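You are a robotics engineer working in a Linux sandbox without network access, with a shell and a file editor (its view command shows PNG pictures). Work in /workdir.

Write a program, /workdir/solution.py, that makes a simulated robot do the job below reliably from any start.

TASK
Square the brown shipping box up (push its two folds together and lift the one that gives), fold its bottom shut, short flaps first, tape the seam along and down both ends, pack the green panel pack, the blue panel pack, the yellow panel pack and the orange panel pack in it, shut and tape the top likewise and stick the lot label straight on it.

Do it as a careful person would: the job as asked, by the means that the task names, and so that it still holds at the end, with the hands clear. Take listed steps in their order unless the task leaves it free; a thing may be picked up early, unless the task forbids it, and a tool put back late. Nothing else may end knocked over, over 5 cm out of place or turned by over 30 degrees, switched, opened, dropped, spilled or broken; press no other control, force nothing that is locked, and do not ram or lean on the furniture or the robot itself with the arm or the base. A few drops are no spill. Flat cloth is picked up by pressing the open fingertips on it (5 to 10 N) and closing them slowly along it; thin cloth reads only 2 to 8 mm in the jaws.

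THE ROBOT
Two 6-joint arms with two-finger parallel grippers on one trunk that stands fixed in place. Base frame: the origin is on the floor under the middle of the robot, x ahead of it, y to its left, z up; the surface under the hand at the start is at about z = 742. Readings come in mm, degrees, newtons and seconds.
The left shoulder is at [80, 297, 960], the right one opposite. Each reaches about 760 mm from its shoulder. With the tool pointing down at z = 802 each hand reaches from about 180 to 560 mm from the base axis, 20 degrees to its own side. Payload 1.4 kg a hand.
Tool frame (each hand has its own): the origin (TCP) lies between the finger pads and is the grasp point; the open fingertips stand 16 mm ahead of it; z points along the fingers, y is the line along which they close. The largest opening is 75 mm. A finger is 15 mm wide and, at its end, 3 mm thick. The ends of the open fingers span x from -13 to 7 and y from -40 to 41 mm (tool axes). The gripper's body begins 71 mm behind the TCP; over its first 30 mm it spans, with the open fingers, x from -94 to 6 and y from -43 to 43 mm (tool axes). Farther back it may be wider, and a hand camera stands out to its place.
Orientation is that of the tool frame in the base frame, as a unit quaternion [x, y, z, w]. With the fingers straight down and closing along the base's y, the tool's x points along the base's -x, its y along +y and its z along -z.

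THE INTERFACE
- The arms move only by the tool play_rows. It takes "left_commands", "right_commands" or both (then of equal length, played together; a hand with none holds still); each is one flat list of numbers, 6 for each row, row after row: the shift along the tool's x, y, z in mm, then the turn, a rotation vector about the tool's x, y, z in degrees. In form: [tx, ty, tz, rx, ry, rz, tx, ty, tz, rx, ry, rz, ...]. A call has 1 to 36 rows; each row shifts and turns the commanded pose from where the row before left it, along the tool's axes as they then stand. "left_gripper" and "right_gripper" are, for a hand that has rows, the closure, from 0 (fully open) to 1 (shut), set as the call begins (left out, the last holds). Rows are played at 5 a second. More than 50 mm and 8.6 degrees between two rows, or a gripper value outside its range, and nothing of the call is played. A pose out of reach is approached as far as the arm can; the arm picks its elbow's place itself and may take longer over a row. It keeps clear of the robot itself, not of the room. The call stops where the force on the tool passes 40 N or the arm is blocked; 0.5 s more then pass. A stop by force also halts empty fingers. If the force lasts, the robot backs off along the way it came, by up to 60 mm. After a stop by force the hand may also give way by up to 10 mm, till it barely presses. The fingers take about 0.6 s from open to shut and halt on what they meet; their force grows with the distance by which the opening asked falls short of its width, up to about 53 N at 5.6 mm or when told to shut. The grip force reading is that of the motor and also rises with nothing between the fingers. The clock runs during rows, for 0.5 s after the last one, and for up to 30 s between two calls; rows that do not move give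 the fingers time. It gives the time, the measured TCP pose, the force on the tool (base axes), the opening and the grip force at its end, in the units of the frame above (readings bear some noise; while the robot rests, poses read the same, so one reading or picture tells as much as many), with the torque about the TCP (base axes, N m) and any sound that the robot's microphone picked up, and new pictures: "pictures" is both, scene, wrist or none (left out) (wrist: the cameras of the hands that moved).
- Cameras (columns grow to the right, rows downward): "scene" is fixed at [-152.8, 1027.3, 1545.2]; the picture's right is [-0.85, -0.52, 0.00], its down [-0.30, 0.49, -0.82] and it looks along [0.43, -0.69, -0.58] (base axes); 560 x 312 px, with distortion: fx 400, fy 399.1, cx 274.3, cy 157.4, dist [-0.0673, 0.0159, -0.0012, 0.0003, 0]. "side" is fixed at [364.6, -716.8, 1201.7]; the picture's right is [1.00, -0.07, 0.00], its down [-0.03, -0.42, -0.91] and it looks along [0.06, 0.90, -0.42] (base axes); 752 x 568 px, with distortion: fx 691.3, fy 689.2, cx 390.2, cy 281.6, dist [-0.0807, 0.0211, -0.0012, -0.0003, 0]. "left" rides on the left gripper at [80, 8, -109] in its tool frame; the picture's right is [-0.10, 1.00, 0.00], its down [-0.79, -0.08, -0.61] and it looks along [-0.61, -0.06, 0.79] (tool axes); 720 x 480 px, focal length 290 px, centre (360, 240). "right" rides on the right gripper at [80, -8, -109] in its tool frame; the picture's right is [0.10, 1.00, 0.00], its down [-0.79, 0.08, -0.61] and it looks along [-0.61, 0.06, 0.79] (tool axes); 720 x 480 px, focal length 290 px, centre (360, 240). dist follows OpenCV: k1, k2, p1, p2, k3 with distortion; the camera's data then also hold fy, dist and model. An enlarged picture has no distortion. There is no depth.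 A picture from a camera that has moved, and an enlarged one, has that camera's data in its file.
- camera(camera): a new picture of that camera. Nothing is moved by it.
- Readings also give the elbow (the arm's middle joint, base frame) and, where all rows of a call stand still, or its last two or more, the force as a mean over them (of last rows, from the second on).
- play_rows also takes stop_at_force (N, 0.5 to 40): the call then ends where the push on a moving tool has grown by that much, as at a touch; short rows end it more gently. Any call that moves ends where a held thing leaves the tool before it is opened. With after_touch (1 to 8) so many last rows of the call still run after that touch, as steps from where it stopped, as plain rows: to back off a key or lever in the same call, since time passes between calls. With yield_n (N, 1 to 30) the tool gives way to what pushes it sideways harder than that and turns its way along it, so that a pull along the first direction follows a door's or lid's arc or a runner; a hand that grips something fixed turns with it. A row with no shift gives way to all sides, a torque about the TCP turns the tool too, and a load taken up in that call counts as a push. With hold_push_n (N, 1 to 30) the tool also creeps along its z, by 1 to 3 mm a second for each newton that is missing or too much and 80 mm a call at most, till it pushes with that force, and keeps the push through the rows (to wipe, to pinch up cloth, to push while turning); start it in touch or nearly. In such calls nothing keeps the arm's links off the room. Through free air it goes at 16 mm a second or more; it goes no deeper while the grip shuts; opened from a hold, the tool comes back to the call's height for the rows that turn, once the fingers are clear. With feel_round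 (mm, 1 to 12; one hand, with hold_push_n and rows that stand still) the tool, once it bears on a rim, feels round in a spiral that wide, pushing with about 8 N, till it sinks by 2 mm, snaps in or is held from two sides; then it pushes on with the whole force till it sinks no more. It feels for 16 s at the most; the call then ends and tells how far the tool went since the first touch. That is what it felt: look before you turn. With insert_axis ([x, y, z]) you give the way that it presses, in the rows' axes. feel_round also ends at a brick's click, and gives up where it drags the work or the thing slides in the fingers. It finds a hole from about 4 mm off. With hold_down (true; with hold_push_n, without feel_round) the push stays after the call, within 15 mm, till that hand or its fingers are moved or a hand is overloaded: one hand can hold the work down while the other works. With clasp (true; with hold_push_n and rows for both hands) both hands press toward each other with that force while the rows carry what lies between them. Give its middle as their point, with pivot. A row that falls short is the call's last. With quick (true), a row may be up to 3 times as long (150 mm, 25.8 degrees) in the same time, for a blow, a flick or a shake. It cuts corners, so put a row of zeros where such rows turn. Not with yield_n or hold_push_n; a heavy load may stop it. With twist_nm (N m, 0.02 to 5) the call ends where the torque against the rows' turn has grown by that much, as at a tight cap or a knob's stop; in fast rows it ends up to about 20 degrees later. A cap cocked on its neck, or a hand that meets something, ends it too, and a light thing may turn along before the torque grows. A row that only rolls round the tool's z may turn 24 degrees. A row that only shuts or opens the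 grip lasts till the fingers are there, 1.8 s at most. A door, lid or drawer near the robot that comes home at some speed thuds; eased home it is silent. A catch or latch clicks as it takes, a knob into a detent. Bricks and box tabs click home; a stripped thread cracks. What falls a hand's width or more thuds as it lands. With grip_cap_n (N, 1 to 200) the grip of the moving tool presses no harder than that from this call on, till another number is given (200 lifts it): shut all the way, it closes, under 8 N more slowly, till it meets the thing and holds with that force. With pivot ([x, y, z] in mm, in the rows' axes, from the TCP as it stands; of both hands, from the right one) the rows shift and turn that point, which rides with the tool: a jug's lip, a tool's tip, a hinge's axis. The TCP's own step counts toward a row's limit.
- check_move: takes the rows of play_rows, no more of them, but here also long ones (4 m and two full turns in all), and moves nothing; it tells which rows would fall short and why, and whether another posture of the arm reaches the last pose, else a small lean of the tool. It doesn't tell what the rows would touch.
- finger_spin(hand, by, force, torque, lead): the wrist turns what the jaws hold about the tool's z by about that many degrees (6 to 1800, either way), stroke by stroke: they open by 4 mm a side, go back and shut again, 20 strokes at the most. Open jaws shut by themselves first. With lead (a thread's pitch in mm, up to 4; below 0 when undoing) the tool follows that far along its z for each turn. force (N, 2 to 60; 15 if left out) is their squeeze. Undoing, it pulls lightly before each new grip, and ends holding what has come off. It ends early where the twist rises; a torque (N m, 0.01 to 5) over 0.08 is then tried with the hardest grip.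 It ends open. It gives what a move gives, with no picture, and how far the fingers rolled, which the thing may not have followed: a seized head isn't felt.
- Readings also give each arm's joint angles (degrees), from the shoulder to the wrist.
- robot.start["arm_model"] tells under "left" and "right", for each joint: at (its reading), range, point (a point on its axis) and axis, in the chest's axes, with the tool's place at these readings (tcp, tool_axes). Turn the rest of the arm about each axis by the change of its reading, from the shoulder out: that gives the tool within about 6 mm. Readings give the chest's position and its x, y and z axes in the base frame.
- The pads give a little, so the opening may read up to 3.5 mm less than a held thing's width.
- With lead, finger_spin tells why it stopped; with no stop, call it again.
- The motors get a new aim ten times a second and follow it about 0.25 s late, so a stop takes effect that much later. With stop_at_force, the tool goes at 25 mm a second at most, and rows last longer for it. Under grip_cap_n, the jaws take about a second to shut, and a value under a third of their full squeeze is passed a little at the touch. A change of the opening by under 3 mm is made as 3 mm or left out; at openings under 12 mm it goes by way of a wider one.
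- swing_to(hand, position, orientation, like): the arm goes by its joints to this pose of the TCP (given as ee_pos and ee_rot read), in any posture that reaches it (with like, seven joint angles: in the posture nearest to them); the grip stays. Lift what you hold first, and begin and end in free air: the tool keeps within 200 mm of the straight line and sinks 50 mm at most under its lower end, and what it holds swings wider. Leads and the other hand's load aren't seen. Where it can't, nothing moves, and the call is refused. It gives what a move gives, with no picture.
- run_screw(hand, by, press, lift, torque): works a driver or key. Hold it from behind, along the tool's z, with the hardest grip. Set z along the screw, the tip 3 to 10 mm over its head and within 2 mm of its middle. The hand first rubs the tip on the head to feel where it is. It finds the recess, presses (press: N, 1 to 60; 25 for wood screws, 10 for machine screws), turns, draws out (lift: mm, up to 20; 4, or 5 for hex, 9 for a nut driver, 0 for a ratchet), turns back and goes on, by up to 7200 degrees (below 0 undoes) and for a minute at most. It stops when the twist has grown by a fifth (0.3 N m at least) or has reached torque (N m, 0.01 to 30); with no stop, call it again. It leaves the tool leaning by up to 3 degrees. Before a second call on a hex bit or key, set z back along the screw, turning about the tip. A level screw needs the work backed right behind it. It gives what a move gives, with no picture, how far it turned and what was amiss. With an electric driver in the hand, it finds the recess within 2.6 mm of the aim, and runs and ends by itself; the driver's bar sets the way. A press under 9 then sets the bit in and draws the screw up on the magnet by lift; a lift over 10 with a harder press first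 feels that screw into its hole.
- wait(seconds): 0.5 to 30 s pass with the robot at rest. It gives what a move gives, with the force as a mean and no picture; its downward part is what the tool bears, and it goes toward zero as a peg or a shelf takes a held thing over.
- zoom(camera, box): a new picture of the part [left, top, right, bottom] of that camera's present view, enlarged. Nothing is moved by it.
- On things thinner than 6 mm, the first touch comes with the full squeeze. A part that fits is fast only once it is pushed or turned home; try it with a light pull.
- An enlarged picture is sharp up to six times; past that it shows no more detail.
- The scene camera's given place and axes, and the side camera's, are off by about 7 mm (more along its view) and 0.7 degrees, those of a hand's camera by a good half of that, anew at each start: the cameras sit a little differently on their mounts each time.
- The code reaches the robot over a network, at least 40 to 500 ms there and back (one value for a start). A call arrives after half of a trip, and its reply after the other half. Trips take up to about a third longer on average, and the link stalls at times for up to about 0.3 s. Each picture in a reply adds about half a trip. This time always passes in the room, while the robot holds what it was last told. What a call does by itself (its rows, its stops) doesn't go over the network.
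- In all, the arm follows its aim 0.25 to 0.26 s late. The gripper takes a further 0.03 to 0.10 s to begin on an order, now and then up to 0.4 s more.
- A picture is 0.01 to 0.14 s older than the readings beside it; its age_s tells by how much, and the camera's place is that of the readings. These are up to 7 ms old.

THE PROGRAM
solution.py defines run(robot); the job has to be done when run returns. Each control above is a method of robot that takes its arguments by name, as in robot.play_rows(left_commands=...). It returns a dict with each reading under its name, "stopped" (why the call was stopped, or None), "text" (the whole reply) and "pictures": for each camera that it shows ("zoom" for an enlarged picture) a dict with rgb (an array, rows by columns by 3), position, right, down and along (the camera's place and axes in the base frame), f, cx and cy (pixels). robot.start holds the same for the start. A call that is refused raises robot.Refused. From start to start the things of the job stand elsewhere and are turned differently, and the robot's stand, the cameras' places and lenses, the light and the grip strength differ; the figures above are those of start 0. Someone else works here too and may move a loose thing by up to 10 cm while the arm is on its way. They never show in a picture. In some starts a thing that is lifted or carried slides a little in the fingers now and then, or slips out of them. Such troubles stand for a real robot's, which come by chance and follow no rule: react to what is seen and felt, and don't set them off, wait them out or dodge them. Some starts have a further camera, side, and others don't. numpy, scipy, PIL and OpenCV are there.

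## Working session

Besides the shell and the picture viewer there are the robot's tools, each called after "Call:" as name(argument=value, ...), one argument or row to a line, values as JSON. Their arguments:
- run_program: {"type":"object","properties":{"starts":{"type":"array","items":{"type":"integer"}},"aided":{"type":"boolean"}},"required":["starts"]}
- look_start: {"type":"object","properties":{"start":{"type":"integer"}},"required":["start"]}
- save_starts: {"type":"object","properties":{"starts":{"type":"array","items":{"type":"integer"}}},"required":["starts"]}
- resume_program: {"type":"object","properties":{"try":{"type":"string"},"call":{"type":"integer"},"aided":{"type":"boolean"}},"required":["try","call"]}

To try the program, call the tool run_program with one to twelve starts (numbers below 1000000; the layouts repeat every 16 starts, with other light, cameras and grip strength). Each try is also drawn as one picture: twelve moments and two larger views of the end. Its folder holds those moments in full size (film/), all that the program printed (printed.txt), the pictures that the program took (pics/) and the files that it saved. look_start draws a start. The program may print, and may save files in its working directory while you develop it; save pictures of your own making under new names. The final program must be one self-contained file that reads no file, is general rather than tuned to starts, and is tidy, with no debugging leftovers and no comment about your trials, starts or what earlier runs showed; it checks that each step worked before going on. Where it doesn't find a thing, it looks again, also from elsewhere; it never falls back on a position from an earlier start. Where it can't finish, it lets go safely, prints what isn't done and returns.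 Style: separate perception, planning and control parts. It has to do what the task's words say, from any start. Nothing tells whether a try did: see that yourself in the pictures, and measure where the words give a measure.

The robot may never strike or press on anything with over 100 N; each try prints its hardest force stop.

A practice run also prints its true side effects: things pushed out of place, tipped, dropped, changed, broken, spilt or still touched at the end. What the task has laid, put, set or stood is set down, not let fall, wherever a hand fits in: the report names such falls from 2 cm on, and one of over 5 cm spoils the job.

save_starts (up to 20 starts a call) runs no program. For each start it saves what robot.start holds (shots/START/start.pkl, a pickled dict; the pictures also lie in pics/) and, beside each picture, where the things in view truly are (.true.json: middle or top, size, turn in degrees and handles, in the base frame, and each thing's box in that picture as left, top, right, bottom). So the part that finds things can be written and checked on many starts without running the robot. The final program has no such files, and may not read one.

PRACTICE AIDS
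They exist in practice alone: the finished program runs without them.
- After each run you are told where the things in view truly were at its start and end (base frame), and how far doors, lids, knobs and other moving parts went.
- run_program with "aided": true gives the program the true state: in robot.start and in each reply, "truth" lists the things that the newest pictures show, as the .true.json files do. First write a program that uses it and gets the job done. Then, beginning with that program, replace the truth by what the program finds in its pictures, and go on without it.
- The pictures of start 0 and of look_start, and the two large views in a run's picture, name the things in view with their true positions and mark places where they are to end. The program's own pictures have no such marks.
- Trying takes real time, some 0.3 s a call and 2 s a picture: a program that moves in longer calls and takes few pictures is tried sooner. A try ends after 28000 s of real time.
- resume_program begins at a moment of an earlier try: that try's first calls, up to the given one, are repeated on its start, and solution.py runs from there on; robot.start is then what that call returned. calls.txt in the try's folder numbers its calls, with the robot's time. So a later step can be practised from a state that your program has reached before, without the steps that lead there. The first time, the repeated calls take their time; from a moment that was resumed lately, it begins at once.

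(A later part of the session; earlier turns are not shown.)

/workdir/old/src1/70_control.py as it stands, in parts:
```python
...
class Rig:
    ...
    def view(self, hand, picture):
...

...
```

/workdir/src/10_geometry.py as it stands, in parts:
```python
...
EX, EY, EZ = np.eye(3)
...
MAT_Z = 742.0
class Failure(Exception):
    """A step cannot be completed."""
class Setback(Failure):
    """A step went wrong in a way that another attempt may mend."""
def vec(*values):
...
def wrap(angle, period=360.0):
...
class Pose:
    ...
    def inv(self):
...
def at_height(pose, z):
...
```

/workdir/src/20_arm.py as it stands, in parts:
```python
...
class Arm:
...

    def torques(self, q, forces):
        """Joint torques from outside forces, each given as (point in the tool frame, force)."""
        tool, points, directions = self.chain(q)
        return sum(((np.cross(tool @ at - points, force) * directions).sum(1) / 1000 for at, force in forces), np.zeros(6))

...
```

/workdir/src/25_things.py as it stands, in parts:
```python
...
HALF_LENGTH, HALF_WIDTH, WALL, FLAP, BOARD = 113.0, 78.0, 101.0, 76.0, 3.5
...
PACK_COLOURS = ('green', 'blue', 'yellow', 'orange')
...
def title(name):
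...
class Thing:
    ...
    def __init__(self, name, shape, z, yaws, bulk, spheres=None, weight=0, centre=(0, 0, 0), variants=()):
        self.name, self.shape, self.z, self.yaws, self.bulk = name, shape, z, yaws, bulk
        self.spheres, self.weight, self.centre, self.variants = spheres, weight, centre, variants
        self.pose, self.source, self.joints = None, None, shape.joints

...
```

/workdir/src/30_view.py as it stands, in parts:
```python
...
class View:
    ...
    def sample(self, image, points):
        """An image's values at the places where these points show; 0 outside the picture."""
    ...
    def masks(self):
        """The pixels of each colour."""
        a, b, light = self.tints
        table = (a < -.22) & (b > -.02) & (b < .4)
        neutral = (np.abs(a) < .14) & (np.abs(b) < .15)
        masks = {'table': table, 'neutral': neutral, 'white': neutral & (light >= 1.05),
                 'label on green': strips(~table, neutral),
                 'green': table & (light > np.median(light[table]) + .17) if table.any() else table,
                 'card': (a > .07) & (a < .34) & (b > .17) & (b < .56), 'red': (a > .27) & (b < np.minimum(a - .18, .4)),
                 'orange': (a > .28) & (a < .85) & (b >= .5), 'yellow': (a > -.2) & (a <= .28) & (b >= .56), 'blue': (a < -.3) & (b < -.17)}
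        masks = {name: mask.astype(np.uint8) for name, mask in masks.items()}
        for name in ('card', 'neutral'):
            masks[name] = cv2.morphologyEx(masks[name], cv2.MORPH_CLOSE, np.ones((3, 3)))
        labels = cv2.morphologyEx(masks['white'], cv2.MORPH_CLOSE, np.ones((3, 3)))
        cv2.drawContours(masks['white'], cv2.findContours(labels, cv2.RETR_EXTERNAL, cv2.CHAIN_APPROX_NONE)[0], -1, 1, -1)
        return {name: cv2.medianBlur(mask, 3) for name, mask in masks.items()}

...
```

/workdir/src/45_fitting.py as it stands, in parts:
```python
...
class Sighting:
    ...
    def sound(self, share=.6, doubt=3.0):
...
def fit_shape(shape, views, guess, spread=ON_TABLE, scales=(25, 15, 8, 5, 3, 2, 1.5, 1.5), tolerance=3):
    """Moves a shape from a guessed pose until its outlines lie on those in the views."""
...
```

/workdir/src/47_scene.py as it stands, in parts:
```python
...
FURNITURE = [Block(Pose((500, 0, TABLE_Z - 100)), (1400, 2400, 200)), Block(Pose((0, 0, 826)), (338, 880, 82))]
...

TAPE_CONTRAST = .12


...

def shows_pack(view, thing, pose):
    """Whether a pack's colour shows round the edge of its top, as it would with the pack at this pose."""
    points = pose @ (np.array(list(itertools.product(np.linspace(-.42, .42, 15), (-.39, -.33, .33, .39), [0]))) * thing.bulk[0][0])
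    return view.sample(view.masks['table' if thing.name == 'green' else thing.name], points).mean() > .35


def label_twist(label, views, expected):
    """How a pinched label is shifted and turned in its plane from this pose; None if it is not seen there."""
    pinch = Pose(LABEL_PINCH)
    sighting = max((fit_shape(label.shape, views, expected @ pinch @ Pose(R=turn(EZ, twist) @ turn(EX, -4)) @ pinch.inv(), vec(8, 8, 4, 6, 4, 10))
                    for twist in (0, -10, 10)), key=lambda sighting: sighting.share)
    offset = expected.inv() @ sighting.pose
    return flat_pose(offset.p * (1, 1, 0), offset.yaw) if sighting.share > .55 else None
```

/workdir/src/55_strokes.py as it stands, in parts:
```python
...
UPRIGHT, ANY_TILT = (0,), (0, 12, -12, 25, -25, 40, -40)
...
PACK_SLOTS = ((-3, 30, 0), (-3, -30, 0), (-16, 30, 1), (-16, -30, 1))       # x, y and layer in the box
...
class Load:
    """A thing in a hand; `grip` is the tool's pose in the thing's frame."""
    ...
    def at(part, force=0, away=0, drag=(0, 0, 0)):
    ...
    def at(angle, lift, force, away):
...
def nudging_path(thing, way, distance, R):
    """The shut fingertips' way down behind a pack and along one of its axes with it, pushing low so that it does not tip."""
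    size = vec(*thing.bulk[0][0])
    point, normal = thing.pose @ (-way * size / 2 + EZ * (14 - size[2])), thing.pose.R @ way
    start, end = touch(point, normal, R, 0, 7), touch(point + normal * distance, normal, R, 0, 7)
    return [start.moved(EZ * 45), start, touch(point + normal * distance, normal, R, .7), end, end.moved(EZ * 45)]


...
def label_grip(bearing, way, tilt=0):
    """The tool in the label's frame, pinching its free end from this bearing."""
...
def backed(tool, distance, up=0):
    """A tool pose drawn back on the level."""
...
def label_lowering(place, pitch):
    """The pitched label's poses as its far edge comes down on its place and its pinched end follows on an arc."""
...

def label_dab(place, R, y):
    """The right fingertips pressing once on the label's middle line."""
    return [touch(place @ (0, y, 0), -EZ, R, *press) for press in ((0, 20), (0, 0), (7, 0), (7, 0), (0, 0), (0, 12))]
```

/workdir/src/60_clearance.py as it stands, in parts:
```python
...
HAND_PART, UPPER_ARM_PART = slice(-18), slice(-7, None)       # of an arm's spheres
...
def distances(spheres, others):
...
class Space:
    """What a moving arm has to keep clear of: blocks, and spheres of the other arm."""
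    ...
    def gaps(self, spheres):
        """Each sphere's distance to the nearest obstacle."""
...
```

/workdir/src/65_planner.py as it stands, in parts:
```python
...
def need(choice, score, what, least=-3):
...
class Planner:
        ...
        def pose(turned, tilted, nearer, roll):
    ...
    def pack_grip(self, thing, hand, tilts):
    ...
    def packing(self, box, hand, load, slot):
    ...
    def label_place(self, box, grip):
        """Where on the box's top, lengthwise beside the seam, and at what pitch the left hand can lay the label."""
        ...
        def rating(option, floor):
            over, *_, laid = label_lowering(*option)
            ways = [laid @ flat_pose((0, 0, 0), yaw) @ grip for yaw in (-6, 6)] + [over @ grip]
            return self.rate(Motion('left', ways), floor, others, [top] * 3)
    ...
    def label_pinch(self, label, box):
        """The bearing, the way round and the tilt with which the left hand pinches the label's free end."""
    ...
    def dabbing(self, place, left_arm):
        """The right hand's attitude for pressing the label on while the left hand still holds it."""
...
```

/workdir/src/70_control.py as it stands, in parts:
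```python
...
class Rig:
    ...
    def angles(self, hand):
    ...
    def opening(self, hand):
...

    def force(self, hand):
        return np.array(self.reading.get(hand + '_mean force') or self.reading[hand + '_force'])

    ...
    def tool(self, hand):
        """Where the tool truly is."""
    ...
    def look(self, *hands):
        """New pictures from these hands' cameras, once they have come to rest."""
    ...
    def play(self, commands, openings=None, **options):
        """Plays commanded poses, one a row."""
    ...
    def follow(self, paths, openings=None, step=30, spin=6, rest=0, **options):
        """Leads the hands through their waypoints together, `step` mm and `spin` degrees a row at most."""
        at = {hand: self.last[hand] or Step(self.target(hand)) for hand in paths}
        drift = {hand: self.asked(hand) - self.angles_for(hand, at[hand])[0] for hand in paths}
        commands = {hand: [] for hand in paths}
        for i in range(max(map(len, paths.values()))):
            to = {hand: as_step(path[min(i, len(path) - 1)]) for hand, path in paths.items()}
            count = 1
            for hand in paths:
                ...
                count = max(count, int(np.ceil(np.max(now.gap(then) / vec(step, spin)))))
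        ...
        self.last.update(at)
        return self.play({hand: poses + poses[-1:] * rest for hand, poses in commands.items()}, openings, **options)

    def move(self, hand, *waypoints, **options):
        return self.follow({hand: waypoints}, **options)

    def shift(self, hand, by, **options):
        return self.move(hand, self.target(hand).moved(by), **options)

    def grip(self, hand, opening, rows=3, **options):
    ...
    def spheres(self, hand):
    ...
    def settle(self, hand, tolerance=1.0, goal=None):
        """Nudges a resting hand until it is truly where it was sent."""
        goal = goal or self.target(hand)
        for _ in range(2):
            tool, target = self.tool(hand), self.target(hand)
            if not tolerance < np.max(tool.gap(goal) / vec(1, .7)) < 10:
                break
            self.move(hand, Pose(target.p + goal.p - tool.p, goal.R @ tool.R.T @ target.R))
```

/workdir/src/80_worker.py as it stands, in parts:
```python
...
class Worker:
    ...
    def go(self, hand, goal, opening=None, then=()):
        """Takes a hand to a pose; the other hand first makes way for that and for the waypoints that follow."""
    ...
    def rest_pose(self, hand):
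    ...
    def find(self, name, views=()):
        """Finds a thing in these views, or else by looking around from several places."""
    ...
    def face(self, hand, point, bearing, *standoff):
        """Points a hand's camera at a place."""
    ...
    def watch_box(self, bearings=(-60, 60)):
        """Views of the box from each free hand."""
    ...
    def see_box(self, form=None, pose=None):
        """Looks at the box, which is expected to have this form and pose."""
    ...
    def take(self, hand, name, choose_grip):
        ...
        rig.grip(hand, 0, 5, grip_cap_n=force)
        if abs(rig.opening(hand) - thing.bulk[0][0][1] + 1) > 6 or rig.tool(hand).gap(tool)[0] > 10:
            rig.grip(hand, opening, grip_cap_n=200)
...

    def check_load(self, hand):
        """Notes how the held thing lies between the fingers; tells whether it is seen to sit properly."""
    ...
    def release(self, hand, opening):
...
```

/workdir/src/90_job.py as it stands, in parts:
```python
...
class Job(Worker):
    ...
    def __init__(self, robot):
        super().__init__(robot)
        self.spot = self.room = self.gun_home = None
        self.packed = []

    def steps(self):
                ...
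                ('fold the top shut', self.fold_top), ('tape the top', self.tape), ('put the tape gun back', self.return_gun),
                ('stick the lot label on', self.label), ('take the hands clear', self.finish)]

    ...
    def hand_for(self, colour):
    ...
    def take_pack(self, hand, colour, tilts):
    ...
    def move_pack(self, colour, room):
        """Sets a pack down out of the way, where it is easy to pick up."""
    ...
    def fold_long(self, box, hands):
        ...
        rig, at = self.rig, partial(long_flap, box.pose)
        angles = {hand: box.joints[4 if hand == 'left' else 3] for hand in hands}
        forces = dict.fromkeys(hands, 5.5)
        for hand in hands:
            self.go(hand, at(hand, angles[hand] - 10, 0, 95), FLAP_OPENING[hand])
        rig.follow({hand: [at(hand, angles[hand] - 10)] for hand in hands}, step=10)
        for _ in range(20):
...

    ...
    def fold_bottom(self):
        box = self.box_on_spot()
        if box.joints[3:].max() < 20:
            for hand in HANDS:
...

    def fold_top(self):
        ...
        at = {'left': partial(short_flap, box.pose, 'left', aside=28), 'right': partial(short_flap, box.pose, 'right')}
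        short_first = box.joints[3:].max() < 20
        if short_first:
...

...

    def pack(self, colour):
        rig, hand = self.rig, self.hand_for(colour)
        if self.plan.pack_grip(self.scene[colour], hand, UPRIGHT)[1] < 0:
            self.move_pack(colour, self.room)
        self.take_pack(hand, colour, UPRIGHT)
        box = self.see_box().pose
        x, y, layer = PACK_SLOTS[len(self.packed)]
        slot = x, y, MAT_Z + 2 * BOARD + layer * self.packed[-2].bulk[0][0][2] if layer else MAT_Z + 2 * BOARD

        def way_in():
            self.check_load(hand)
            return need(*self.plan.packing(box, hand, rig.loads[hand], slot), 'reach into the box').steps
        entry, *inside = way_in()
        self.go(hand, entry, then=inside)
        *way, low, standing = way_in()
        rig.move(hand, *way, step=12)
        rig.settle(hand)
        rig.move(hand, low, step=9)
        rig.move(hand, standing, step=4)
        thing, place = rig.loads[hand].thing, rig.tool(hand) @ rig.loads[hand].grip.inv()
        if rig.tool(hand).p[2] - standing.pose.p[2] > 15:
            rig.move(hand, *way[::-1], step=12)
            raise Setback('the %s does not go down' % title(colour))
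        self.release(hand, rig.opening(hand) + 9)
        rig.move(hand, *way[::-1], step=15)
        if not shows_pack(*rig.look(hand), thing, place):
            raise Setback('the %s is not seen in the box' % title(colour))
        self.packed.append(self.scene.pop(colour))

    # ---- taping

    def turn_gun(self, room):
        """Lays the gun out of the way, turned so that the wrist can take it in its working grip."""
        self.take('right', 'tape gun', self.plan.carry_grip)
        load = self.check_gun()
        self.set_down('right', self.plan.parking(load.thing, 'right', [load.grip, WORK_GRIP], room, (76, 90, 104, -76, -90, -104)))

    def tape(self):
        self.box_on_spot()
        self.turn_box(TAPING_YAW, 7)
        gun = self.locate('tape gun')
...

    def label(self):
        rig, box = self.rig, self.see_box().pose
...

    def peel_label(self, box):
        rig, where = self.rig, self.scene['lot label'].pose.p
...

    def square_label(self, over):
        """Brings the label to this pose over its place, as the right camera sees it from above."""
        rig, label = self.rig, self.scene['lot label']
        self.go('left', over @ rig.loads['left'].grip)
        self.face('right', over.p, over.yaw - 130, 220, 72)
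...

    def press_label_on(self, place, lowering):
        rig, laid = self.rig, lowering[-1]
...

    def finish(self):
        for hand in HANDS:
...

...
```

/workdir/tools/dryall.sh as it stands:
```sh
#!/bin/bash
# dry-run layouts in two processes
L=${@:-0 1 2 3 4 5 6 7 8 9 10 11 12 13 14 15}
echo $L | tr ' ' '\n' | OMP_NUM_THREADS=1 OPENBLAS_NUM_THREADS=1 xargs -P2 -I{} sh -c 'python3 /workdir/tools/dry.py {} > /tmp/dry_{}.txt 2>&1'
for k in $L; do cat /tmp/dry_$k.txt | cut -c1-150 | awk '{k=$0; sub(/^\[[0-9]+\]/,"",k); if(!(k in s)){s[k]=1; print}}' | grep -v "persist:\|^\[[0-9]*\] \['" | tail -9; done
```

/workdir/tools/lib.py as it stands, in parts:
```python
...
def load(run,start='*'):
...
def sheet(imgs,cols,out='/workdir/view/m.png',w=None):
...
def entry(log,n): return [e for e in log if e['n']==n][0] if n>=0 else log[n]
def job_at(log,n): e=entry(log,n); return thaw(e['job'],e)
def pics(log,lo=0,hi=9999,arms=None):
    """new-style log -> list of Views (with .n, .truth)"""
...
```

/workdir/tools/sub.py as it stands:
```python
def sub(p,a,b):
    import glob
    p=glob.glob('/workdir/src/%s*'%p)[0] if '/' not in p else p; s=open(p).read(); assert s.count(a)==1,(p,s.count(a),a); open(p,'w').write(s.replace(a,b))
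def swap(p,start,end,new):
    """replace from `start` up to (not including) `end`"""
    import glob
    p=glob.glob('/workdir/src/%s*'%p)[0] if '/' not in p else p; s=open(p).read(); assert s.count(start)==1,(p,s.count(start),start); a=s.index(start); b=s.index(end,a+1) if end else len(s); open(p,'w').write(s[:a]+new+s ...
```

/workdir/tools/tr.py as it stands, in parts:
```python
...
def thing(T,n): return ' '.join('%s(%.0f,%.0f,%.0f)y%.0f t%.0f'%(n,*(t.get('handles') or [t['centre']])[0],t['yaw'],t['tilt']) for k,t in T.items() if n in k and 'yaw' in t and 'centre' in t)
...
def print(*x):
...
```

```bash
cd /workdir && python3 - <<'E'
exec(open('tools/sub.py').read())
sub('70',"        return self.play({hand: poses + poses","        self.play({hand: poses + poses")
sub('70',"        return self.follow({hand: waypoints}","        self.follow({hand: waypoints}")
sub('70',"        return self.move(hand, self.target","        self.move(hand, self.target")
swap('70',"    def force(self, hand):","    def torques","")
swap('47','def shows_pack','def label_twist','''def shows_pack(views, colour, box, top):
    """Whether a pack's colour shows inside the open box, where the pack would have its top at this height."""
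    points = at_height(box, top) @ np.array(list(itertools.product(range(-104, 105, 4), range(-68, 69, 4), [0])))
    return any(view.sample(view.masks['table' if colour == 'green' else colour] * view.clear, points).sum() * 16 > 700 for view in views)


''')
swap('90','    def pack(self, colour):','    # ---- taping','''    def pack(self, colour):
        x, y, layer = PACK_SLOTS[len(self.packed)]
        slot = x, y, MAT_Z + 2 * BOARD + (self.packed[-2].size[2] if layer else 0)
        if self.scene[colour].pose or not self.lies_in_box(colour, slot):
            if not self.lies_in_box(colour, slot, self.put_in(colour, slot)):
                raise Setback('the %s is not seen in the box' % title(colour))
        self.packed.append(self.scene.pop(colour))

    def lies_in_box(self, colour, slot, views=()):
        """Whether these views, or else a look straight down, show a pack in the box."""
        box, top = self.scene['box'].pose, slot[2] + self.scene[colour].size[2]
        if not shows_pack(views, colour, box, top):
            self.face('right', box.p, box.yaw + 150, 270, 78)
            views = self.rig.look('right')
        return shows_pack(views, colour, box, top)

    def put_in(self, colour, slot):
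        """Sets a pack down in its slot; gives a view of it from above."""
        rig, hand = self.rig, self.hand_for(colour)
        if self.plan.pack_grip(self.scene[colour], hand, UPRIGHT)[1] < 0:
            self.move_pack(colour, self.room)
        self.take_pack(hand, colour, UPRIGHT)
        box = self.see_box().pose

        def way_in():
            self.check_load(hand)
            return need(*self.plan.packing(box, hand, rig.loads[hand], slot), 'reach into the box').steps
        entry, *inside = way_in()
        self.go(hand, entry, then=inside)
        *way, low, standing = way_in()
        rig.move(hand, *way, step=12)
        rig.settle(hand)
        rig.move(hand, low, step=9)
        rig.move(hand, standing, step=4)
        if rig.tool(hand).p[2] - standing.pose.p[2] > 15:
            rig.move(hand, *way[::-1], step=12)
            raise Setback('the %s does not go down' % title(colour))
        self.release(hand, rig.opening(hand) + 9)
        rig.move(hand, *way[::-1], step=15)
        return rig.look(hand)

''')
sub('25',"        self.pose, self.source, self.joints = None, None, shape.joints","        self.size, self.pose, self.source, self.joints = vec(*bulk[0][0]), None, None, shape.joints")
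sub('80',"thing.bulk[0][0][1]","thing.size[1]")
sub('55',"    size = vec(*thing.bulk[0][0])\n    point, normal = thing.pose @ (-way * size / 2 + EZ * (14 - size[2]))","    point, normal = thing.pose @ (-way * thing.size / 2 + EZ * (14 - thing.size[2]))")
# long flaps
sub('90',"        angles = {hand: box.joints[4 if hand == 'left' else 3] for hand in hands}\n","        angles = {hand: long_flap_angles(box)[hand] for hand in hands}\n        before = {hand: max(angle - 18, -10) for hand, angle in angles.items()}\n")
sub('90',"at(hand, angles[hand] - 10, 0, 95)","at(hand, before[hand], 0, 95)")
sub('90',"[at(hand, angles[hand] - 10)]","[at(hand, before[hand])]")
sub('90',"        if box.joints[3:].max() < 20:","        if not any(long_flap_angles(box).values()):")
sub('90',"short_first = box.joints[3:].max() < 20","short_first = not any(long_flap_angles(box).values())")
sub('47',"TAPE_CONTRAST = .12\n",'''def long_flap_angles(box):
    """How far each hand's long flap is seen to be folded in; one that only leans a little has not been creased."""
    return {hand: angle * (angle > 25) for hand, angle in zip(('right', 'left'), box.joints[3:])}


TAPE_CONTRAST = .12
''')
# label
sub('90',"('stick the lot label on', self.label), ","('lay the lot label on', self.lay_label), ('press it down', self.press_label), ")
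sub('90',"self.spot = self.room = self.gun_home = None","self.spot = self.room = self.gun_home = self.label_place = None")
swap('90',"    def label(self):","    def peel_label",'''    def lay_label(self):
        if self.label_place:
            return
        rig, box = self.rig, self.see_box().pose
        if not rig.loads['left']:
            self.peel_label(box)
        place, pitch = need(*self.plan.label_place(box, rig.loads['left'].grip), 'lay the label on')
        over, *lowering = label_lowering(place, pitch)
        self.square_label(over)
        self.hand_label_over(place, [pose @ rig.loads['left'].grip for pose in lowering])

''')
swap('90',"    def press_label_on","    def finish",'''    def hand_label_over(self, place, lowering):
        """Lays the label down, and lets go of it while a right fingertip holds it on the box."""
        rig = self.rig
        rig.move('left', *lowering, step=5)
        rig.loads['left'], self.label_place = None, place
        try:
            dab = label_dab(place, self.come_to_dab(), 25)
            rig.move('right', *dab[1:4], step=8)
        finally:
            rig.grip('left', 8)
        near, *farther = label_leaving(lowering[-1])
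        rig.move('left', near, step=4)
        rig.move('left', *farther, step=10)
        rig.move('right', *dab[4:], step=8)

    def come_to_dab(self):
        R = need(*self.plan.dabbing(self.label_place, self.rig.spheres('left')), 'press the label on', -15)
        self.go('right', label_dab(self.label_place, R, 25)[0], 0)
        return R

    def press_label(self):
        self.go('left', self.rest_pose('left'))
        R = self.come_to_dab()
        self.rig.move('right', *[step for y in (25, 0, -30) for step in label_dab(self.label_place, R, y)], step=8)
        views = self.watch_box()
        stuck = fit_shape(self.scene['lot label'].shape, views, self.label_place)
        if not stuck.sound() or abs(wrap(stuck.pose.yaw - self.find('box', views).pose.yaw, 90)) > 8:
            raise Failure('the label does not lie straight on the box')

''')
sub('55',"def label_dab(",'''def label_leaving(tool):
    """The tool's way out from under the laid label's end."""
    return [backed(tool, 15), backed(tool, 38), backed(tool, 48, 36)]


def label_dab(''')
sub('65',"for yaw in (-6, 6)] + [over @ grip]","for yaw in (-6, 6)] + [over @ grip] + label_leaving(laid @ grip)[1:]")
E
grep -n "bulk\[0\]\[0\]" src/*.py; python3 - <<'E'
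exec(open('/workdir/tools/plan.py').read())
for s in (109,96,98,100,101,104,108,111):
    log=load(83,s); n=[e['n'] for e in log if any('need take the label' in x for x in e['say'])][0]
    old=[x for e in log for x in e['say'] if 'need take the label' in x][0]
    job=job_at(log,n); P=job.plan; box=P.scene['box'].pose; t=time.time()
    o,sc=P.label_pinch(P.scene['lot label'],box); (pl,pitch),s2=P.label_place(box,label_grip(*o[:2]))
    print(s,old,o,round(sc,1),(box.inv()@pl).p,round((box.inv()@pl).yaw),pitch,round(s2,1),'box',box.p,'%.0fs'%(time.time()-t))
E
```

```text
src/25_things.py:72:        self.size, self.pose, self.source, self.joints = vec(*bulk[0][0]), None, None, shape.joints
109 need take the label 11.19 (-15, 1, 18) 11.2 [  0. -37.   3.] -90 36 11.2 box [378.5 -18.7 844. ] 0s
96 need take the label 12.58 (15, -1, 24) 12.6 [-0. 37.  3.] -90 30 12.6 box [396.5  -1.7 844. ] 0s
98 need take the label 13.29 (30, -1, 36) 13.3 [ 0. 37.  3.] -90 30 13.3 box [381.7 -33.9 844. ] 0s
100 need take the label 14.58 (30, -1, 18) 14.6 [ 0. 37.  3.] -90 36 14.6 box [450.9 143.4 844. ] 0s
101 need take the label 14.01 (0, 1, 24) 14.0 [ 0. 37.  3.] -90 36 18.1 box [409.  -20.4 844. ] 0s
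104 need take the label 17.93 (0, 1, 18) 17.9 [ 0. 37.  3.] -90 36 17.9 box [376.5 -35.2 844. ] 0s
108 need take the label 15.12 (0, -1, 18) 15.1 [ 0. 37.  3.] -90 30 15.1 box [396.9 -20.9 844. ] 0s
111 need take the label 13.3 (30, -1, 36) 13.3 [ 0. 37.  3.] -90 30 13.5 box [396.3 -38.  844. ] 0s
```

```bash
cd /workdir && python3 - <<'E'
exec(open('/workdir/tools/plan.py').read())
log=load(83,109)
for n in (580,581,582,583):
    job=job_at(log,n); rig=job.rig; rig.reading=entry(log,n); s=rig.spheres('left')
    g=Space(FURNITURE[1:]).gaps(s); d=distances(s[HAND_PART],s[UPPER_ARM_PART])
    print(n,rig.angles('left'),'trunk',round(g.min()),g.argmin(),len(s),s[g.argmin()],'upper',round(d.min()),d.argmin(),'z',rig.tool('left').R[:,2]*10,'x',rig.tool('left').R[:,0]*10)
print([ (e['n'],x) for e in log for x in e['say'] if 'need lay' in x], rig.arms['left'].errors)
E
grep -rn "robot's body" runs/07[5-9]*/calls.txt runs/08*/calls.txt | head -3; grep -l "check_move" dev/*.py old/* 2>/dev/null | head
```

```text
580 [ 69.4  20.  142.4 -31.2 123.4 -72. ] trunk 5 38 76 [189.5 -30.1 879.2  19. ] upper 188 52 z [ 7.2 -4.3 -5.5] x [5.9 7.9 1.5]
581 [ 72.1  17.2 146.1 -31.  125.3 -69.7] trunk -6 38 76 [170.8 -19.3 880.2  19. ] upper 173 52 z [ 7.1 -4.3 -5.5] x [5.9 7.9 1.4]
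582 [ 72.2  16.9 146.3 -30.5 125.3 -69.6] trunk -6 38 76 [169.7 -17.9 880.1  19. ] upper 172 52 z [ 7.1 -4.3 -5.5] x [5.9 7.9 1.4]
583 [ 76.6   4.9 148.3 -17.  127.9 -65.7] trunk 25 15 76 [167.6 -17.1 904.9  13. ] upper 151 52 z [ 7.  -4.3 -5.7] x [6.  7.9 1.5]
[(565, 'need lay the label on 11.19')] [-0.3  0.   0.1 -2.4 -2.1 -5.  -5.  -0.   3.8 -5.  -2.2  9.6 -0.1  0.6 -0.1]
dev/e34.py
dev/e37.py
dev/x_self.py
```

```bash
cd /workdir && python3 - <<'E'
exec(open('tools/sub.py').read())
sub('90','''        place, pitch = need(*self.plan.label_place(box, rig.loads['left'].grip), 'lay the label on')
        over, *lowering = label_lowering(place, pitch)
        self.square_label(over)
''','''        for _ in range(2):
            place, pitch = need(*self.plan.label_place(box, rig.loads['left'].grip), 'lay the label on')
            over, *lowering = label_lowering(place, pitch)
            self.square_label(over)
''')
swap('90',"        rig, label = self.rig, self.scene['lot label']\n        self.go('left', over","    def hand_label_over",'''        rig, label, grip = self.rig, self.scene['lot label'], self.rig.loads['left'].grip
        self.go('left', over @ grip)
        self.face('right', over.p, over.yaw - 130, 220, 72)
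        twist = label_twist(label, rig.look('right'), rig.tool('left') @ grip.inv())
        rig.loads['left'] = twist and Load(label, twist.inv() @ grip)
        if not twist:
            raise Setback('the label is not in the fingers')
        rig.move('left', over @ rig.loads['left'].grip, step=8)
        rig.settle('left')

''')
E
python3 - <<'E'
exec(open('/workdir/tools/plan.py').read())
# check shows_pack areas on logged views
def area(view, colour, box, top):
    points = at_height(box, top) @ np.array(list(itertools.product(range(-104, 105, 4), range(-68, 69, 4), [0])))
    return int(view.sample(view.masks['table' if colour == 'green' else colour] * view.clear, points).sum() * 16)
for s in (96,98,100,101,104,106,108,109,110,111):
    log=load(83,s); out=[]
    for e in log:
        if e['views'] and e['where'][-2:]==['pack','look']:
            job=job_at(log,e['n']-1); k=len(job.packed); v=pics(log,e['n'],e['n'],job.rig.arms)[0]
            out.append([area(v,c,job.scene['box'].pose,MAT_Z+7+40*(1+k//2)) for c in PACK_COLOURS[k:]])
    print(s,out)
E
```

```text
96 [[2323, 0, 0, 43], [2097, 25, 302], [2898, 197], [3117]]
98 [[2311, 0, 0, 12], [2443, 0, 145], [3278, 413], [2929]]
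100 [[2448, 0, 98, 2555], [2103, 16, 1379], [2980, 1611], [4409]]
101 [[2642, 0, 0, 19], [2276, 0, 455], [2964, 122], [2866]]
104 [[2342, 0, 2, 55], [2112, 0, 267], [2995, 643], [3901]]
106 [[2776, 0, 0, 0], [2106, 0, 403]]
108 [[2139, 0, 15, 2068], [2023, 83, 1227], [3122, 873], [3628]]
109 [[2105, 0, 14, 1086], [2386, 0, 1322], [3162, 1192], [3882]]
110 [[2430, 0, 10, 1856], [2061, 10, 916], [3003, 1167], [3607]]
111 [[2246, 0, 0, 207], [2117, 0, 286], [2919, 129], [2809]]
```

```bash
cd /workdir && python3 - <<'E'
exec(open('/workdir/tools/plan.py').read())
G=np.array(list(itertools.product(range(-104, 105, 4), range(-68, 69, 4), [0])))
ims=[]
for s in (96,100,104,108,109,110):
    log=load(83,s); out=[]
    for e in log:
        if e['views'] and e['where'][-2:]==['pack','look']:
            job=job_at(log,e['n']-1); k=len(job.packed); v=pics(log,e['n'],e['n'],job.rig.arms)[0]
            P=at_height(job.scene['box'].pose,MAT_Z+87)@G; m=v.sample(v.masks['orange']*v.clear,P)>.9
            t=np.array([v.sample(x,P)[m] for x in v.tints]).T
            if k>=2: print(s,k,m.sum()*16,*[np.round(np.percentile(t[:,i],(5,30,50,70,95))*100).astype(int) for i in range(3)],[int((t[:,0]>a).sum()*16) for a in (.36,.4,.44)])
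            if s in(100,108) and k>=2: ims.append(v.rgb[:400,120:600])
sheet(ims,4,w=380)
E
```

```text
96 2 128 [31 33 34 35 36] [57 62 62 66 94] [-131 -118 -103  -89  -72] [16, 0, 0]
96 3 2800 [34 50 53 54 57] [53 60 63 67 83] [-136   27   42   51   62] [2544, 2432, 2336]
100 2 1424 [29 32 34 36 41] [51 57 61 64 73] [-122  -98  -89  -75  -51] [432, 96, 48]
100 3 4112 [34 47 53 56 62] [55 65 70 76 89] [-129  -84   22   37   74] [3744, 3408, 3056]
104 2 512 [30 33 36 40 46] [51 57 59 62 75] [-151 -127 -118 -108  -91] [288, 160, 80]
104 3 3440 [35 46 51 52 56] [50 58 63 69 77] [-144  -85   51   68   77] [3216, 2992, 2768]
108 2 656 [28 32 36 39 42] [51 58 60 66 79] [-172 -146 -133 -114 -100] [304, 128, 32]
108 3 3248 [32 51 56 58 61] [60 69 75 80 88] [-150  -29   29   37   53] [2752, 2640, 2528]
109 2 784 [29 32 34 36 43] [51 57 60 63 72] [-122 -106  -96  -89  -75] [208, 128, 48]
109 3 3408 [33 52 56 57 65] [55 63 68 73 93] [-140  -13   33   55   72] [3040, 2992, 2832]
110 2 1008 [31 33 35 37 43] [52 55 58 63 72] [-145 -112 -102  -96  -78] [432, 80, 32]
110 3 3280 [34 52 54 55 57] [53 66 70 73 83] [-130   -2   30   54   65] [2864, 2640, 2464]
```

View /workdir/view/m.png

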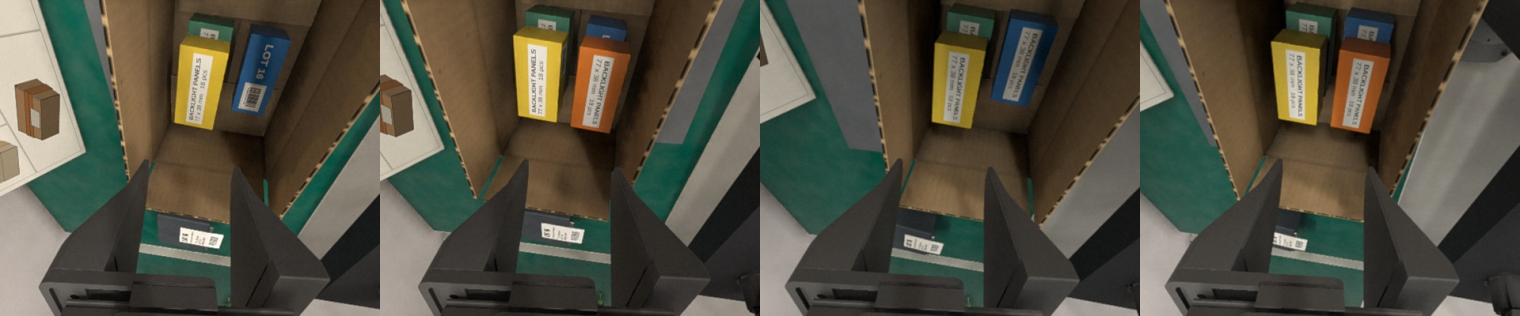

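```bash
cd /workdir && python3 - <<'E'
exec(open('tools/sub.py').read())
sub('47',"""    return any(view.sample(view.masks['table' if colour == 'green' else colour] * view.clear, points).sum() * 16 > 700 for view in views)""",
"""    shade = {'green': 'table', 'orange': 'deep orange'}.get(colour, colour)
    return any(view.sample(view.masks[shade] * view.clear, points).sum() * 16 > 800 for view in views)""")
sub('30',"""                 'orange': (a > .28) & (a < .85) & (b >= .5), 'yellow'""","""                 'orange': (a > .28) & (a < .85) & (b >= .5), 'deep orange': (a > .43) & (a < .85) & (b >= .5),
                 'yellow'""")
E
cat build.py | head -40; ./build.py && tools/dryall.sh
```

```text
#!/usr/bin/env python3
# build.py final | [RUN_START:CALL | RUN_START@STEP ...] [first=N] [last=N] [extra files]
import sys,glob,pickle,os
src=''.join(open(f).read() for f in sorted(glob.glob('/workdir/src/*.py')))
out=os.environ.get('OUT','/workdir/solution.py')
if sys.argv[1:]!=['final']:
    opt=dict(first=None,last=99); R=None; extra=''
    for a in sys.argv[1:]:
        if '=' in a: opt[a.split('=')[0]]=int(a.split('=')[1])
        elif a.endswith('.py'): extra+=open(a).read()
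        else:
            run,k=a.replace('@',':').split(':'); run,_,st=run.partition('_'); d=glob.glob(f'/workdir/runs/{int(run):03d}_start{st or "*"}')[0]
            log=pickle.load(open(d+'/log.pkl','rb'))
            e=[x for x in log if (any(s.startswith(f'STEP {k} ') for s in x['say']) or x is log[-1] if '@' in a else x['n']==int(k))][0]
            R=dict(n=e['n'],truth=e['truth'],job=e['job'],step=e['step'],read={k:v for k,v in e.items() if k.startswith(('left','right','time','stopped'))})
            print('resume',os.path.basename(d),'call',e['n'],'step',e['step'])
    src+='\nimport pickle\nRESUME=pickle.loads(%r)\nFIRST,LAST=%r,%r\n'%(pickle.dumps(R),opt['first'],opt['last'])+open('/workdir/dev/harness.py').read()+extra
compile(src,'solution.py','exec'); open(out,'w').write(src)
== layout 0
[436] reached step 16 t 1046.8
   cpu 31
== layout 1
[438] reached step 16 t 1051.6
   cpu 22
== layout 2
[462] reached step 16 t 1113.8
   cpu 46
== layout 3
[442] reached step 16 t 1095.2
   cpu 34
== layout 4
[476] reached step 16 t 1108.4
   cpu 34
== layout 5
[466] reached step 16 t 1098.6
   cpu 24
== layout 6
[454] reached step 16 t 1089.6
   cpu 30
== layout 7
[503] reached step 16 t 1173.5
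   cpu 31
== layout 8
[450] reached step 16 t 1079.4
   cpu 28
== layout 9
[483] reached step 16 t 1125.7
   cpu 33
== layout 10
[490] reached step 16 t 1143.8
   cpu 33
== layout 11
[467] reached step 16 t 1098.5
   cpu 27
== layout 12
[452] reached step 16 t 1088.8
   cpu 24
== layout 13
[458] reached step 16 t 1095.2
   cpu 36
== layout 14
[470] reached step 16 t 1104.0
   cpu 28
== layout 15
[453] reached step 16 t 1068.7
   cpu 23
```

Call:
run_program(
  starts=[132,134,135,137,138,139,141,142,144,145,146,147],
  aided=true,
)

```text
start 132: the program ran to its end; ended at 2021 s after 1036 calls; force stops 0; side effects: none; picture: runs/084_start132/film.png
truly, at the start (base frame, mm): brown shipping box middle [442.0, -61.0, 744.0], turned -100.0 degrees; green panel pack middle [276.0, 236.0, 760.0], turned 158.0 degrees; brown shipping box inside top [398.0, -53.0, 820.0], turned -100.0 degrees; blue panel pack middle [307.0, 132.0, 761.0], turned 107.0 degrees; yellow panel pack middle [411.0, -356.0, 761.0], turned -177.0 degrees; orange panel pack middle [556.0, -378.0, 761.0], turned -34.0 degrees; lot label middle [433.0, 298.0, 815.0], turned -97.0 degrees; brown shipping box left bottom flap middle [365.0, -12.0, 750.0], turned to 0.0 degrees (shut 90.0, open 0.0); brown shipping box back bottom flap middle [328.0, -193.0, 753.0], turned to 0.0 degrees (shut 90.0, open 0.0); brown shipping box front bottom flap middle [354.0, -46.0, 744.0], turned to 0.0 degrees (shut 90.0, open 0.0); brown shipping box right bottom flap middle [326.0, -228.0, 746.0], turned to -0.0 degrees (shut 90.0, open 0.0); brown shipping box back wall middle [416.0, -209.0, 753.0], turned to 178.0 degrees (shut 90.0, open 0.0); brown shipping box left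 wall middle [448.0, -27.0, 750.0], turned to 2.0 degrees (shut 90.0, open 0.0); label feeder middle [471.0, 294.0, 777.0], turned -97.0 degrees; brown shipping box back top flap middle [503.0, -224.0, 753.0], turned to 0.0 degrees (shut 90.0, open 0.0); brown shipping box left top flap middle [532.0, -42.0, 750.0], turned to 0.0 degrees (shut 90.0, open 0.0)
truly, at the end (base frame, mm): brown shipping box middle [480.0, 16.0, 794.0], turned -48.0 degrees; green panel pack middle [442.0, -14.0, 767.0], turned 134.0 degrees; brown shipping box inside top [423.0, -35.0, 750.0], turned -48.0 degrees; blue panel pack middle [409.0, -70.0, 786.0], turned 31.0 degrees; yellow panel pack middle [440.0, -6.0, 808.0], turned -46.0 degrees; orange panel pack middle [377.0, -40.0, 790.0], turned 134.0 degrees; lot label middle [449.0, -16.0, 847.0], turned -138.0 degrees; label feeder middle [471.0, 294.0, 777.0], turned -97.0 degrees; brown shipping box back wall middle [369.0, -91.0, 794.0], turned to 91.9 degrees (shut 90.0, open 0.0); brown shipping box back top flap middle [398.0, -65.0, 845.0], turned to 90.2 degrees (shut 90.0, open 0.0); brown shipping box right top flap middle [473.0, -92.0, 840.0], turned to 92.4 degrees (shut 90.0, open 0.0); brown shipping box left wall middle [349.0, 45.0, 794.0], turned to 88.1 degrees (shut 90.0, open 0.0); red tape gun middle [498.0, -517.0, 769.0], turned -5.0 degrees; brown shipping box left top flap middle [376.0, 18.0, 841.0], turned to 90.0 degrees (shut 90.0, open 0.0); brown shipping box back bottom flap middle [398.0, -65.0, 744.0], turned to 90.0 degrees (shut 90.0, open 0.0); brown shipping box front top flap middle [452.0, -9.0, 845.0], turned to 90.3 degrees (shut 90.0, open 0.0)
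truly, parts that move: brown shipping box left bottom flap turns from 90 (shut) to 0 (open) degrees: 0 at the start, 0 to 169.6 on the way, 89.7 at the end; brown shipping box back bottom flap turns from 90 (shut) to 0 (open) degrees: 0 at the start, -1.5 to 90.4 on the way, 90 at the end; brown shipping box front bottom flap turns from 90 (shut) to 0 (open) degrees: 0 at the start, -1.5 to 90.6 on the way, 90 at the end; brown shipping box right bottom flap turns from 90 (shut) to 0 (open) degrees: -0 at the start, -0 to 169.4 on the way, 89.7 at the end; brown shipping box back wall turns from 90 (shut) to 0 (open) degrees: 178 at the start, 45 to 178 on the way, 91.9 at the end; brown shipping box left wall turns from 90 (shut) to 0 (open) degrees: 2 at the start, 2 to 135 on the way, 88.1 at the end; brown shipping box back top flap turns from 90 (shut) to 0 (open) degrees: 0 at the start, -0.3 to 90.4 on the way, 90.2 at the end; brown shipping box left top flap turns from 90 (shut) to 0 (open) degrees: 0 at the start, 0 to 98.3 on the way, 90 at the end
[136] Trying again: a move was stopped in row 4 (left hand): the held thing left the tool.
[234] Trying again: the blue panel pack is not to be seen.
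[286] Trying again: the blue panel pack is not to be seen.
[338] Trying again: the blue panel pack is not to be seen.
[390] Trying again: the blue panel pack is not to be seen.
[442] Trying again: the blue panel pack is not to be seen.
[595] Trying again: something has been moved.
[850] Trying again: the near flap is blocked.
[1036] reached step 16 t 2021.0

start 134: the program ran to its end; ended at 1203 s after 696 calls; force stops 0; side effects: none; picture: runs/084_start134/film.png
truly, at the start (base frame, mm): brown shipping box middle [344.0, -63.0, 744.0], turned -85.0 degrees; green panel pack middle [477.0, 362.0, 760.0], turned -120.0 degrees; brown shipping box inside top [300.0, -67.0, 820.0], turned -85.0 degrees; blue panel pack middle [372.0, 193.0, 760.0], turned -23.0 degrees; yellow panel pack middle [390.0, -347.0, 760.0], turned 9.0 degrees; orange panel pack middle [517.0, -330.0, 761.0], turned -128.0 degrees; lot label middle [567.0, 248.0, 815.0], turned -66.0 degrees; brown shipping box back wall middle [357.0, -212.0, 753.0], turned to 178.0 degrees (shut 90.0, open 0.0); brown shipping box back bottom flap middle [268.0, -220.0, 753.0], turned to 0.0 degrees (shut 90.0, open 0.0); brown shipping box front bottom flap middle [256.0, -71.0, 744.0], turned to 0.0 degrees (shut 90.0, open 0.0); brown shipping box left wall middle [341.0, -28.0, 750.0], turned to 2.0 degrees (shut 90.0, open 0.0); brown shipping box left bottom flap middle [256.0, -35.0, 750.0], turned to 0.0 degrees (shut 90.0, open 0.0); brown shipping box right wall middle [360.0, -248.0, 746.0], turned to 2.0 degrees (shut 90.0, open 0.0); brown shipping box right bottom flap middle [275.0, -255.0, 746.0], turned to -0.0 degrees (shut 90.0, open 0.0); brown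 shipping box back top flap middle [445.0, -205.0, 753.0], turned to 0.0 degrees (shut 90.0, open 0.0); brown shipping box front top flap middle [433.0, -55.0, 744.0], turned to 0.0 degrees (shut 90.0, open 0.0)
truly, at the end (base frame, mm): brown shipping box middle [454.0, 13.0, 794.0], turned -50.0 degrees; green panel pack middle [419.0, -12.0, 767.0], turned 131.0 degrees; brown shipping box inside top [396.0, -36.0, 750.0], turned -50.0 degrees; blue panel pack middle [371.0, -52.0, 768.0], turned -51.0 degrees; yellow panel pack middle [411.0, -4.0, 808.0], turned 131.0 degrees; orange panel pack middle [359.0, -46.0, 808.0], turned -51.0 degrees; lot label middle [427.0, -13.0, 847.0], turned -141.0 degrees; brown shipping box back top flap middle [370.0, -66.0, 845.0], turned to 90.3 degrees (shut 90.0, open 0.0); brown shipping box back wall middle [341.0, -90.0, 794.0], turned to 92.5 degrees (shut 90.0, open 0.0); red tape gun middle [453.0, -477.0, 769.0], turned -8.0 degrees; brown shipping box right top flap middle [444.0, -96.0, 840.0], turned to 91.9 degrees (shut 90.0, open 0.0); brown shipping box left wall middle [326.0, 47.0, 794.0], turned to 87.5 degrees (shut 90.0, open 0.0); brown shipping box right wall middle [469.0, -124.0, 794.0], turned to 87.5 degrees (shut 90.0, open 0.0); brown shipping box left top flap middle [351.0, 19.0, 841.0], turned to 90.0 degrees (shut 90.0, open 0.0); brown shipping box back bottom flap middle [370.0, -66.0, 744.0], turned to 90.0 degrees (shut 90.0, open 0.0); brown shipping box right bottom flap middle [444.0, -96.0, 747.0], turned to 89.7 degrees (shut 90.0, open 0.0)
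truly, parts that move: brown shipping box back wall turns from 90 (shut) to 0 (open) degrees: 178 at the start, 45 to 178 on the way, 92.5 at the end; brown shipping box back bottom flap turns from 90 (shut) to 0 (open) degrees: 0 at the start, 0 to 90.3 on the way, 90 at the end; brown shipping box front bottom flap turns from 90 (shut) to 0 (open) degrees: 0 at the start, 0 to 90.4 on the way, 90 at the end; brown shipping box left wall turns from 90 (shut) to 0 (open) degrees: 2 at the start, 2 to 135 on the way, 87.5 at the end; brown shipping box left bottom flap turns from 90 (shut) to 0 (open) degrees: 0 at the start, 0 to 171.1 on the way, 89.7 at the end; brown shipping box right wall turns from 90 (shut) to 0 (open) degrees: 2 at the start, 2 to 135 on the way, 87.5 at the end; brown shipping box right bottom flap turns from 90 (shut) to 0 (open) degrees: -0 at the start, -0 to 168.4 on the way, 89.7 at the end; brown shipping box back top flap turns from 90 (shut) to 0 (open) degrees: 0 at the start, -1.5 to 90.4 on the way, 90.3 at the end
[306] Trying again: a move was stopped in row 7 (left hand): the held thing left the tool.
[440] Trying again: a move was stopped in row 7 (right hand): the held thing left the tool.
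[479] Trying again: the grip on the orange panel pack missed.
[696] reached step 16 t 1203.2

start 135: the program ran to its end; ended at 965 s after 490 calls; force stops 0; side effects: none; picture: runs/084_start135/film.png
truly, at the start (base frame, mm): brown shipping box middle [363.0, -91.0, 744.0], turned -82.0 degrees; green panel pack middle [317.0, 171.0, 760.0], turned 103.0 degrees; brown shipping box inside top [319.0, -96.0, 820.0], turned -82.0 degrees; blue panel pack middle [550.0, 85.0, 760.0], turned -9.0 degrees; yellow panel pack middle [388.0, -400.0, 761.0], turned 53.0 degrees; orange panel pack middle [596.0, -414.0, 761.0], turned -40.0 degrees; lot label middle [493.0, 214.0, 815.0], turned -74.0 degrees; red tape gun middle [430.0, -578.0, 769.0], turned -22.0 degrees; brown shipping box right bottom flap middle [303.0, -285.0, 746.0], turned to -0.0 degrees (shut 90.0, open 0.0); brown shipping box right wall middle [387.0, -274.0, 746.0], turned to 2.0 degrees (shut 90.0, open 0.0); label feeder middle [529.0, 224.0, 777.0], turned -74.0 degrees; brown shipping box back bottom flap middle [294.0, -251.0, 753.0], turned to 0.0 degrees (shut 90.0, open 0.0); brown shipping box back wall middle [383.0, -239.0, 753.0], turned to 178.0 degrees (shut 90.0, open 0.0); brown shipping box right top flap middle [471.0, -263.0, 746.0], turned to -0.0 degrees (shut 90.0, open 0.0); brown shipping box back top flap middle [471.0, -228.0, 753.0], turned to 0.0 degrees (shut 90.0, open 0.0)
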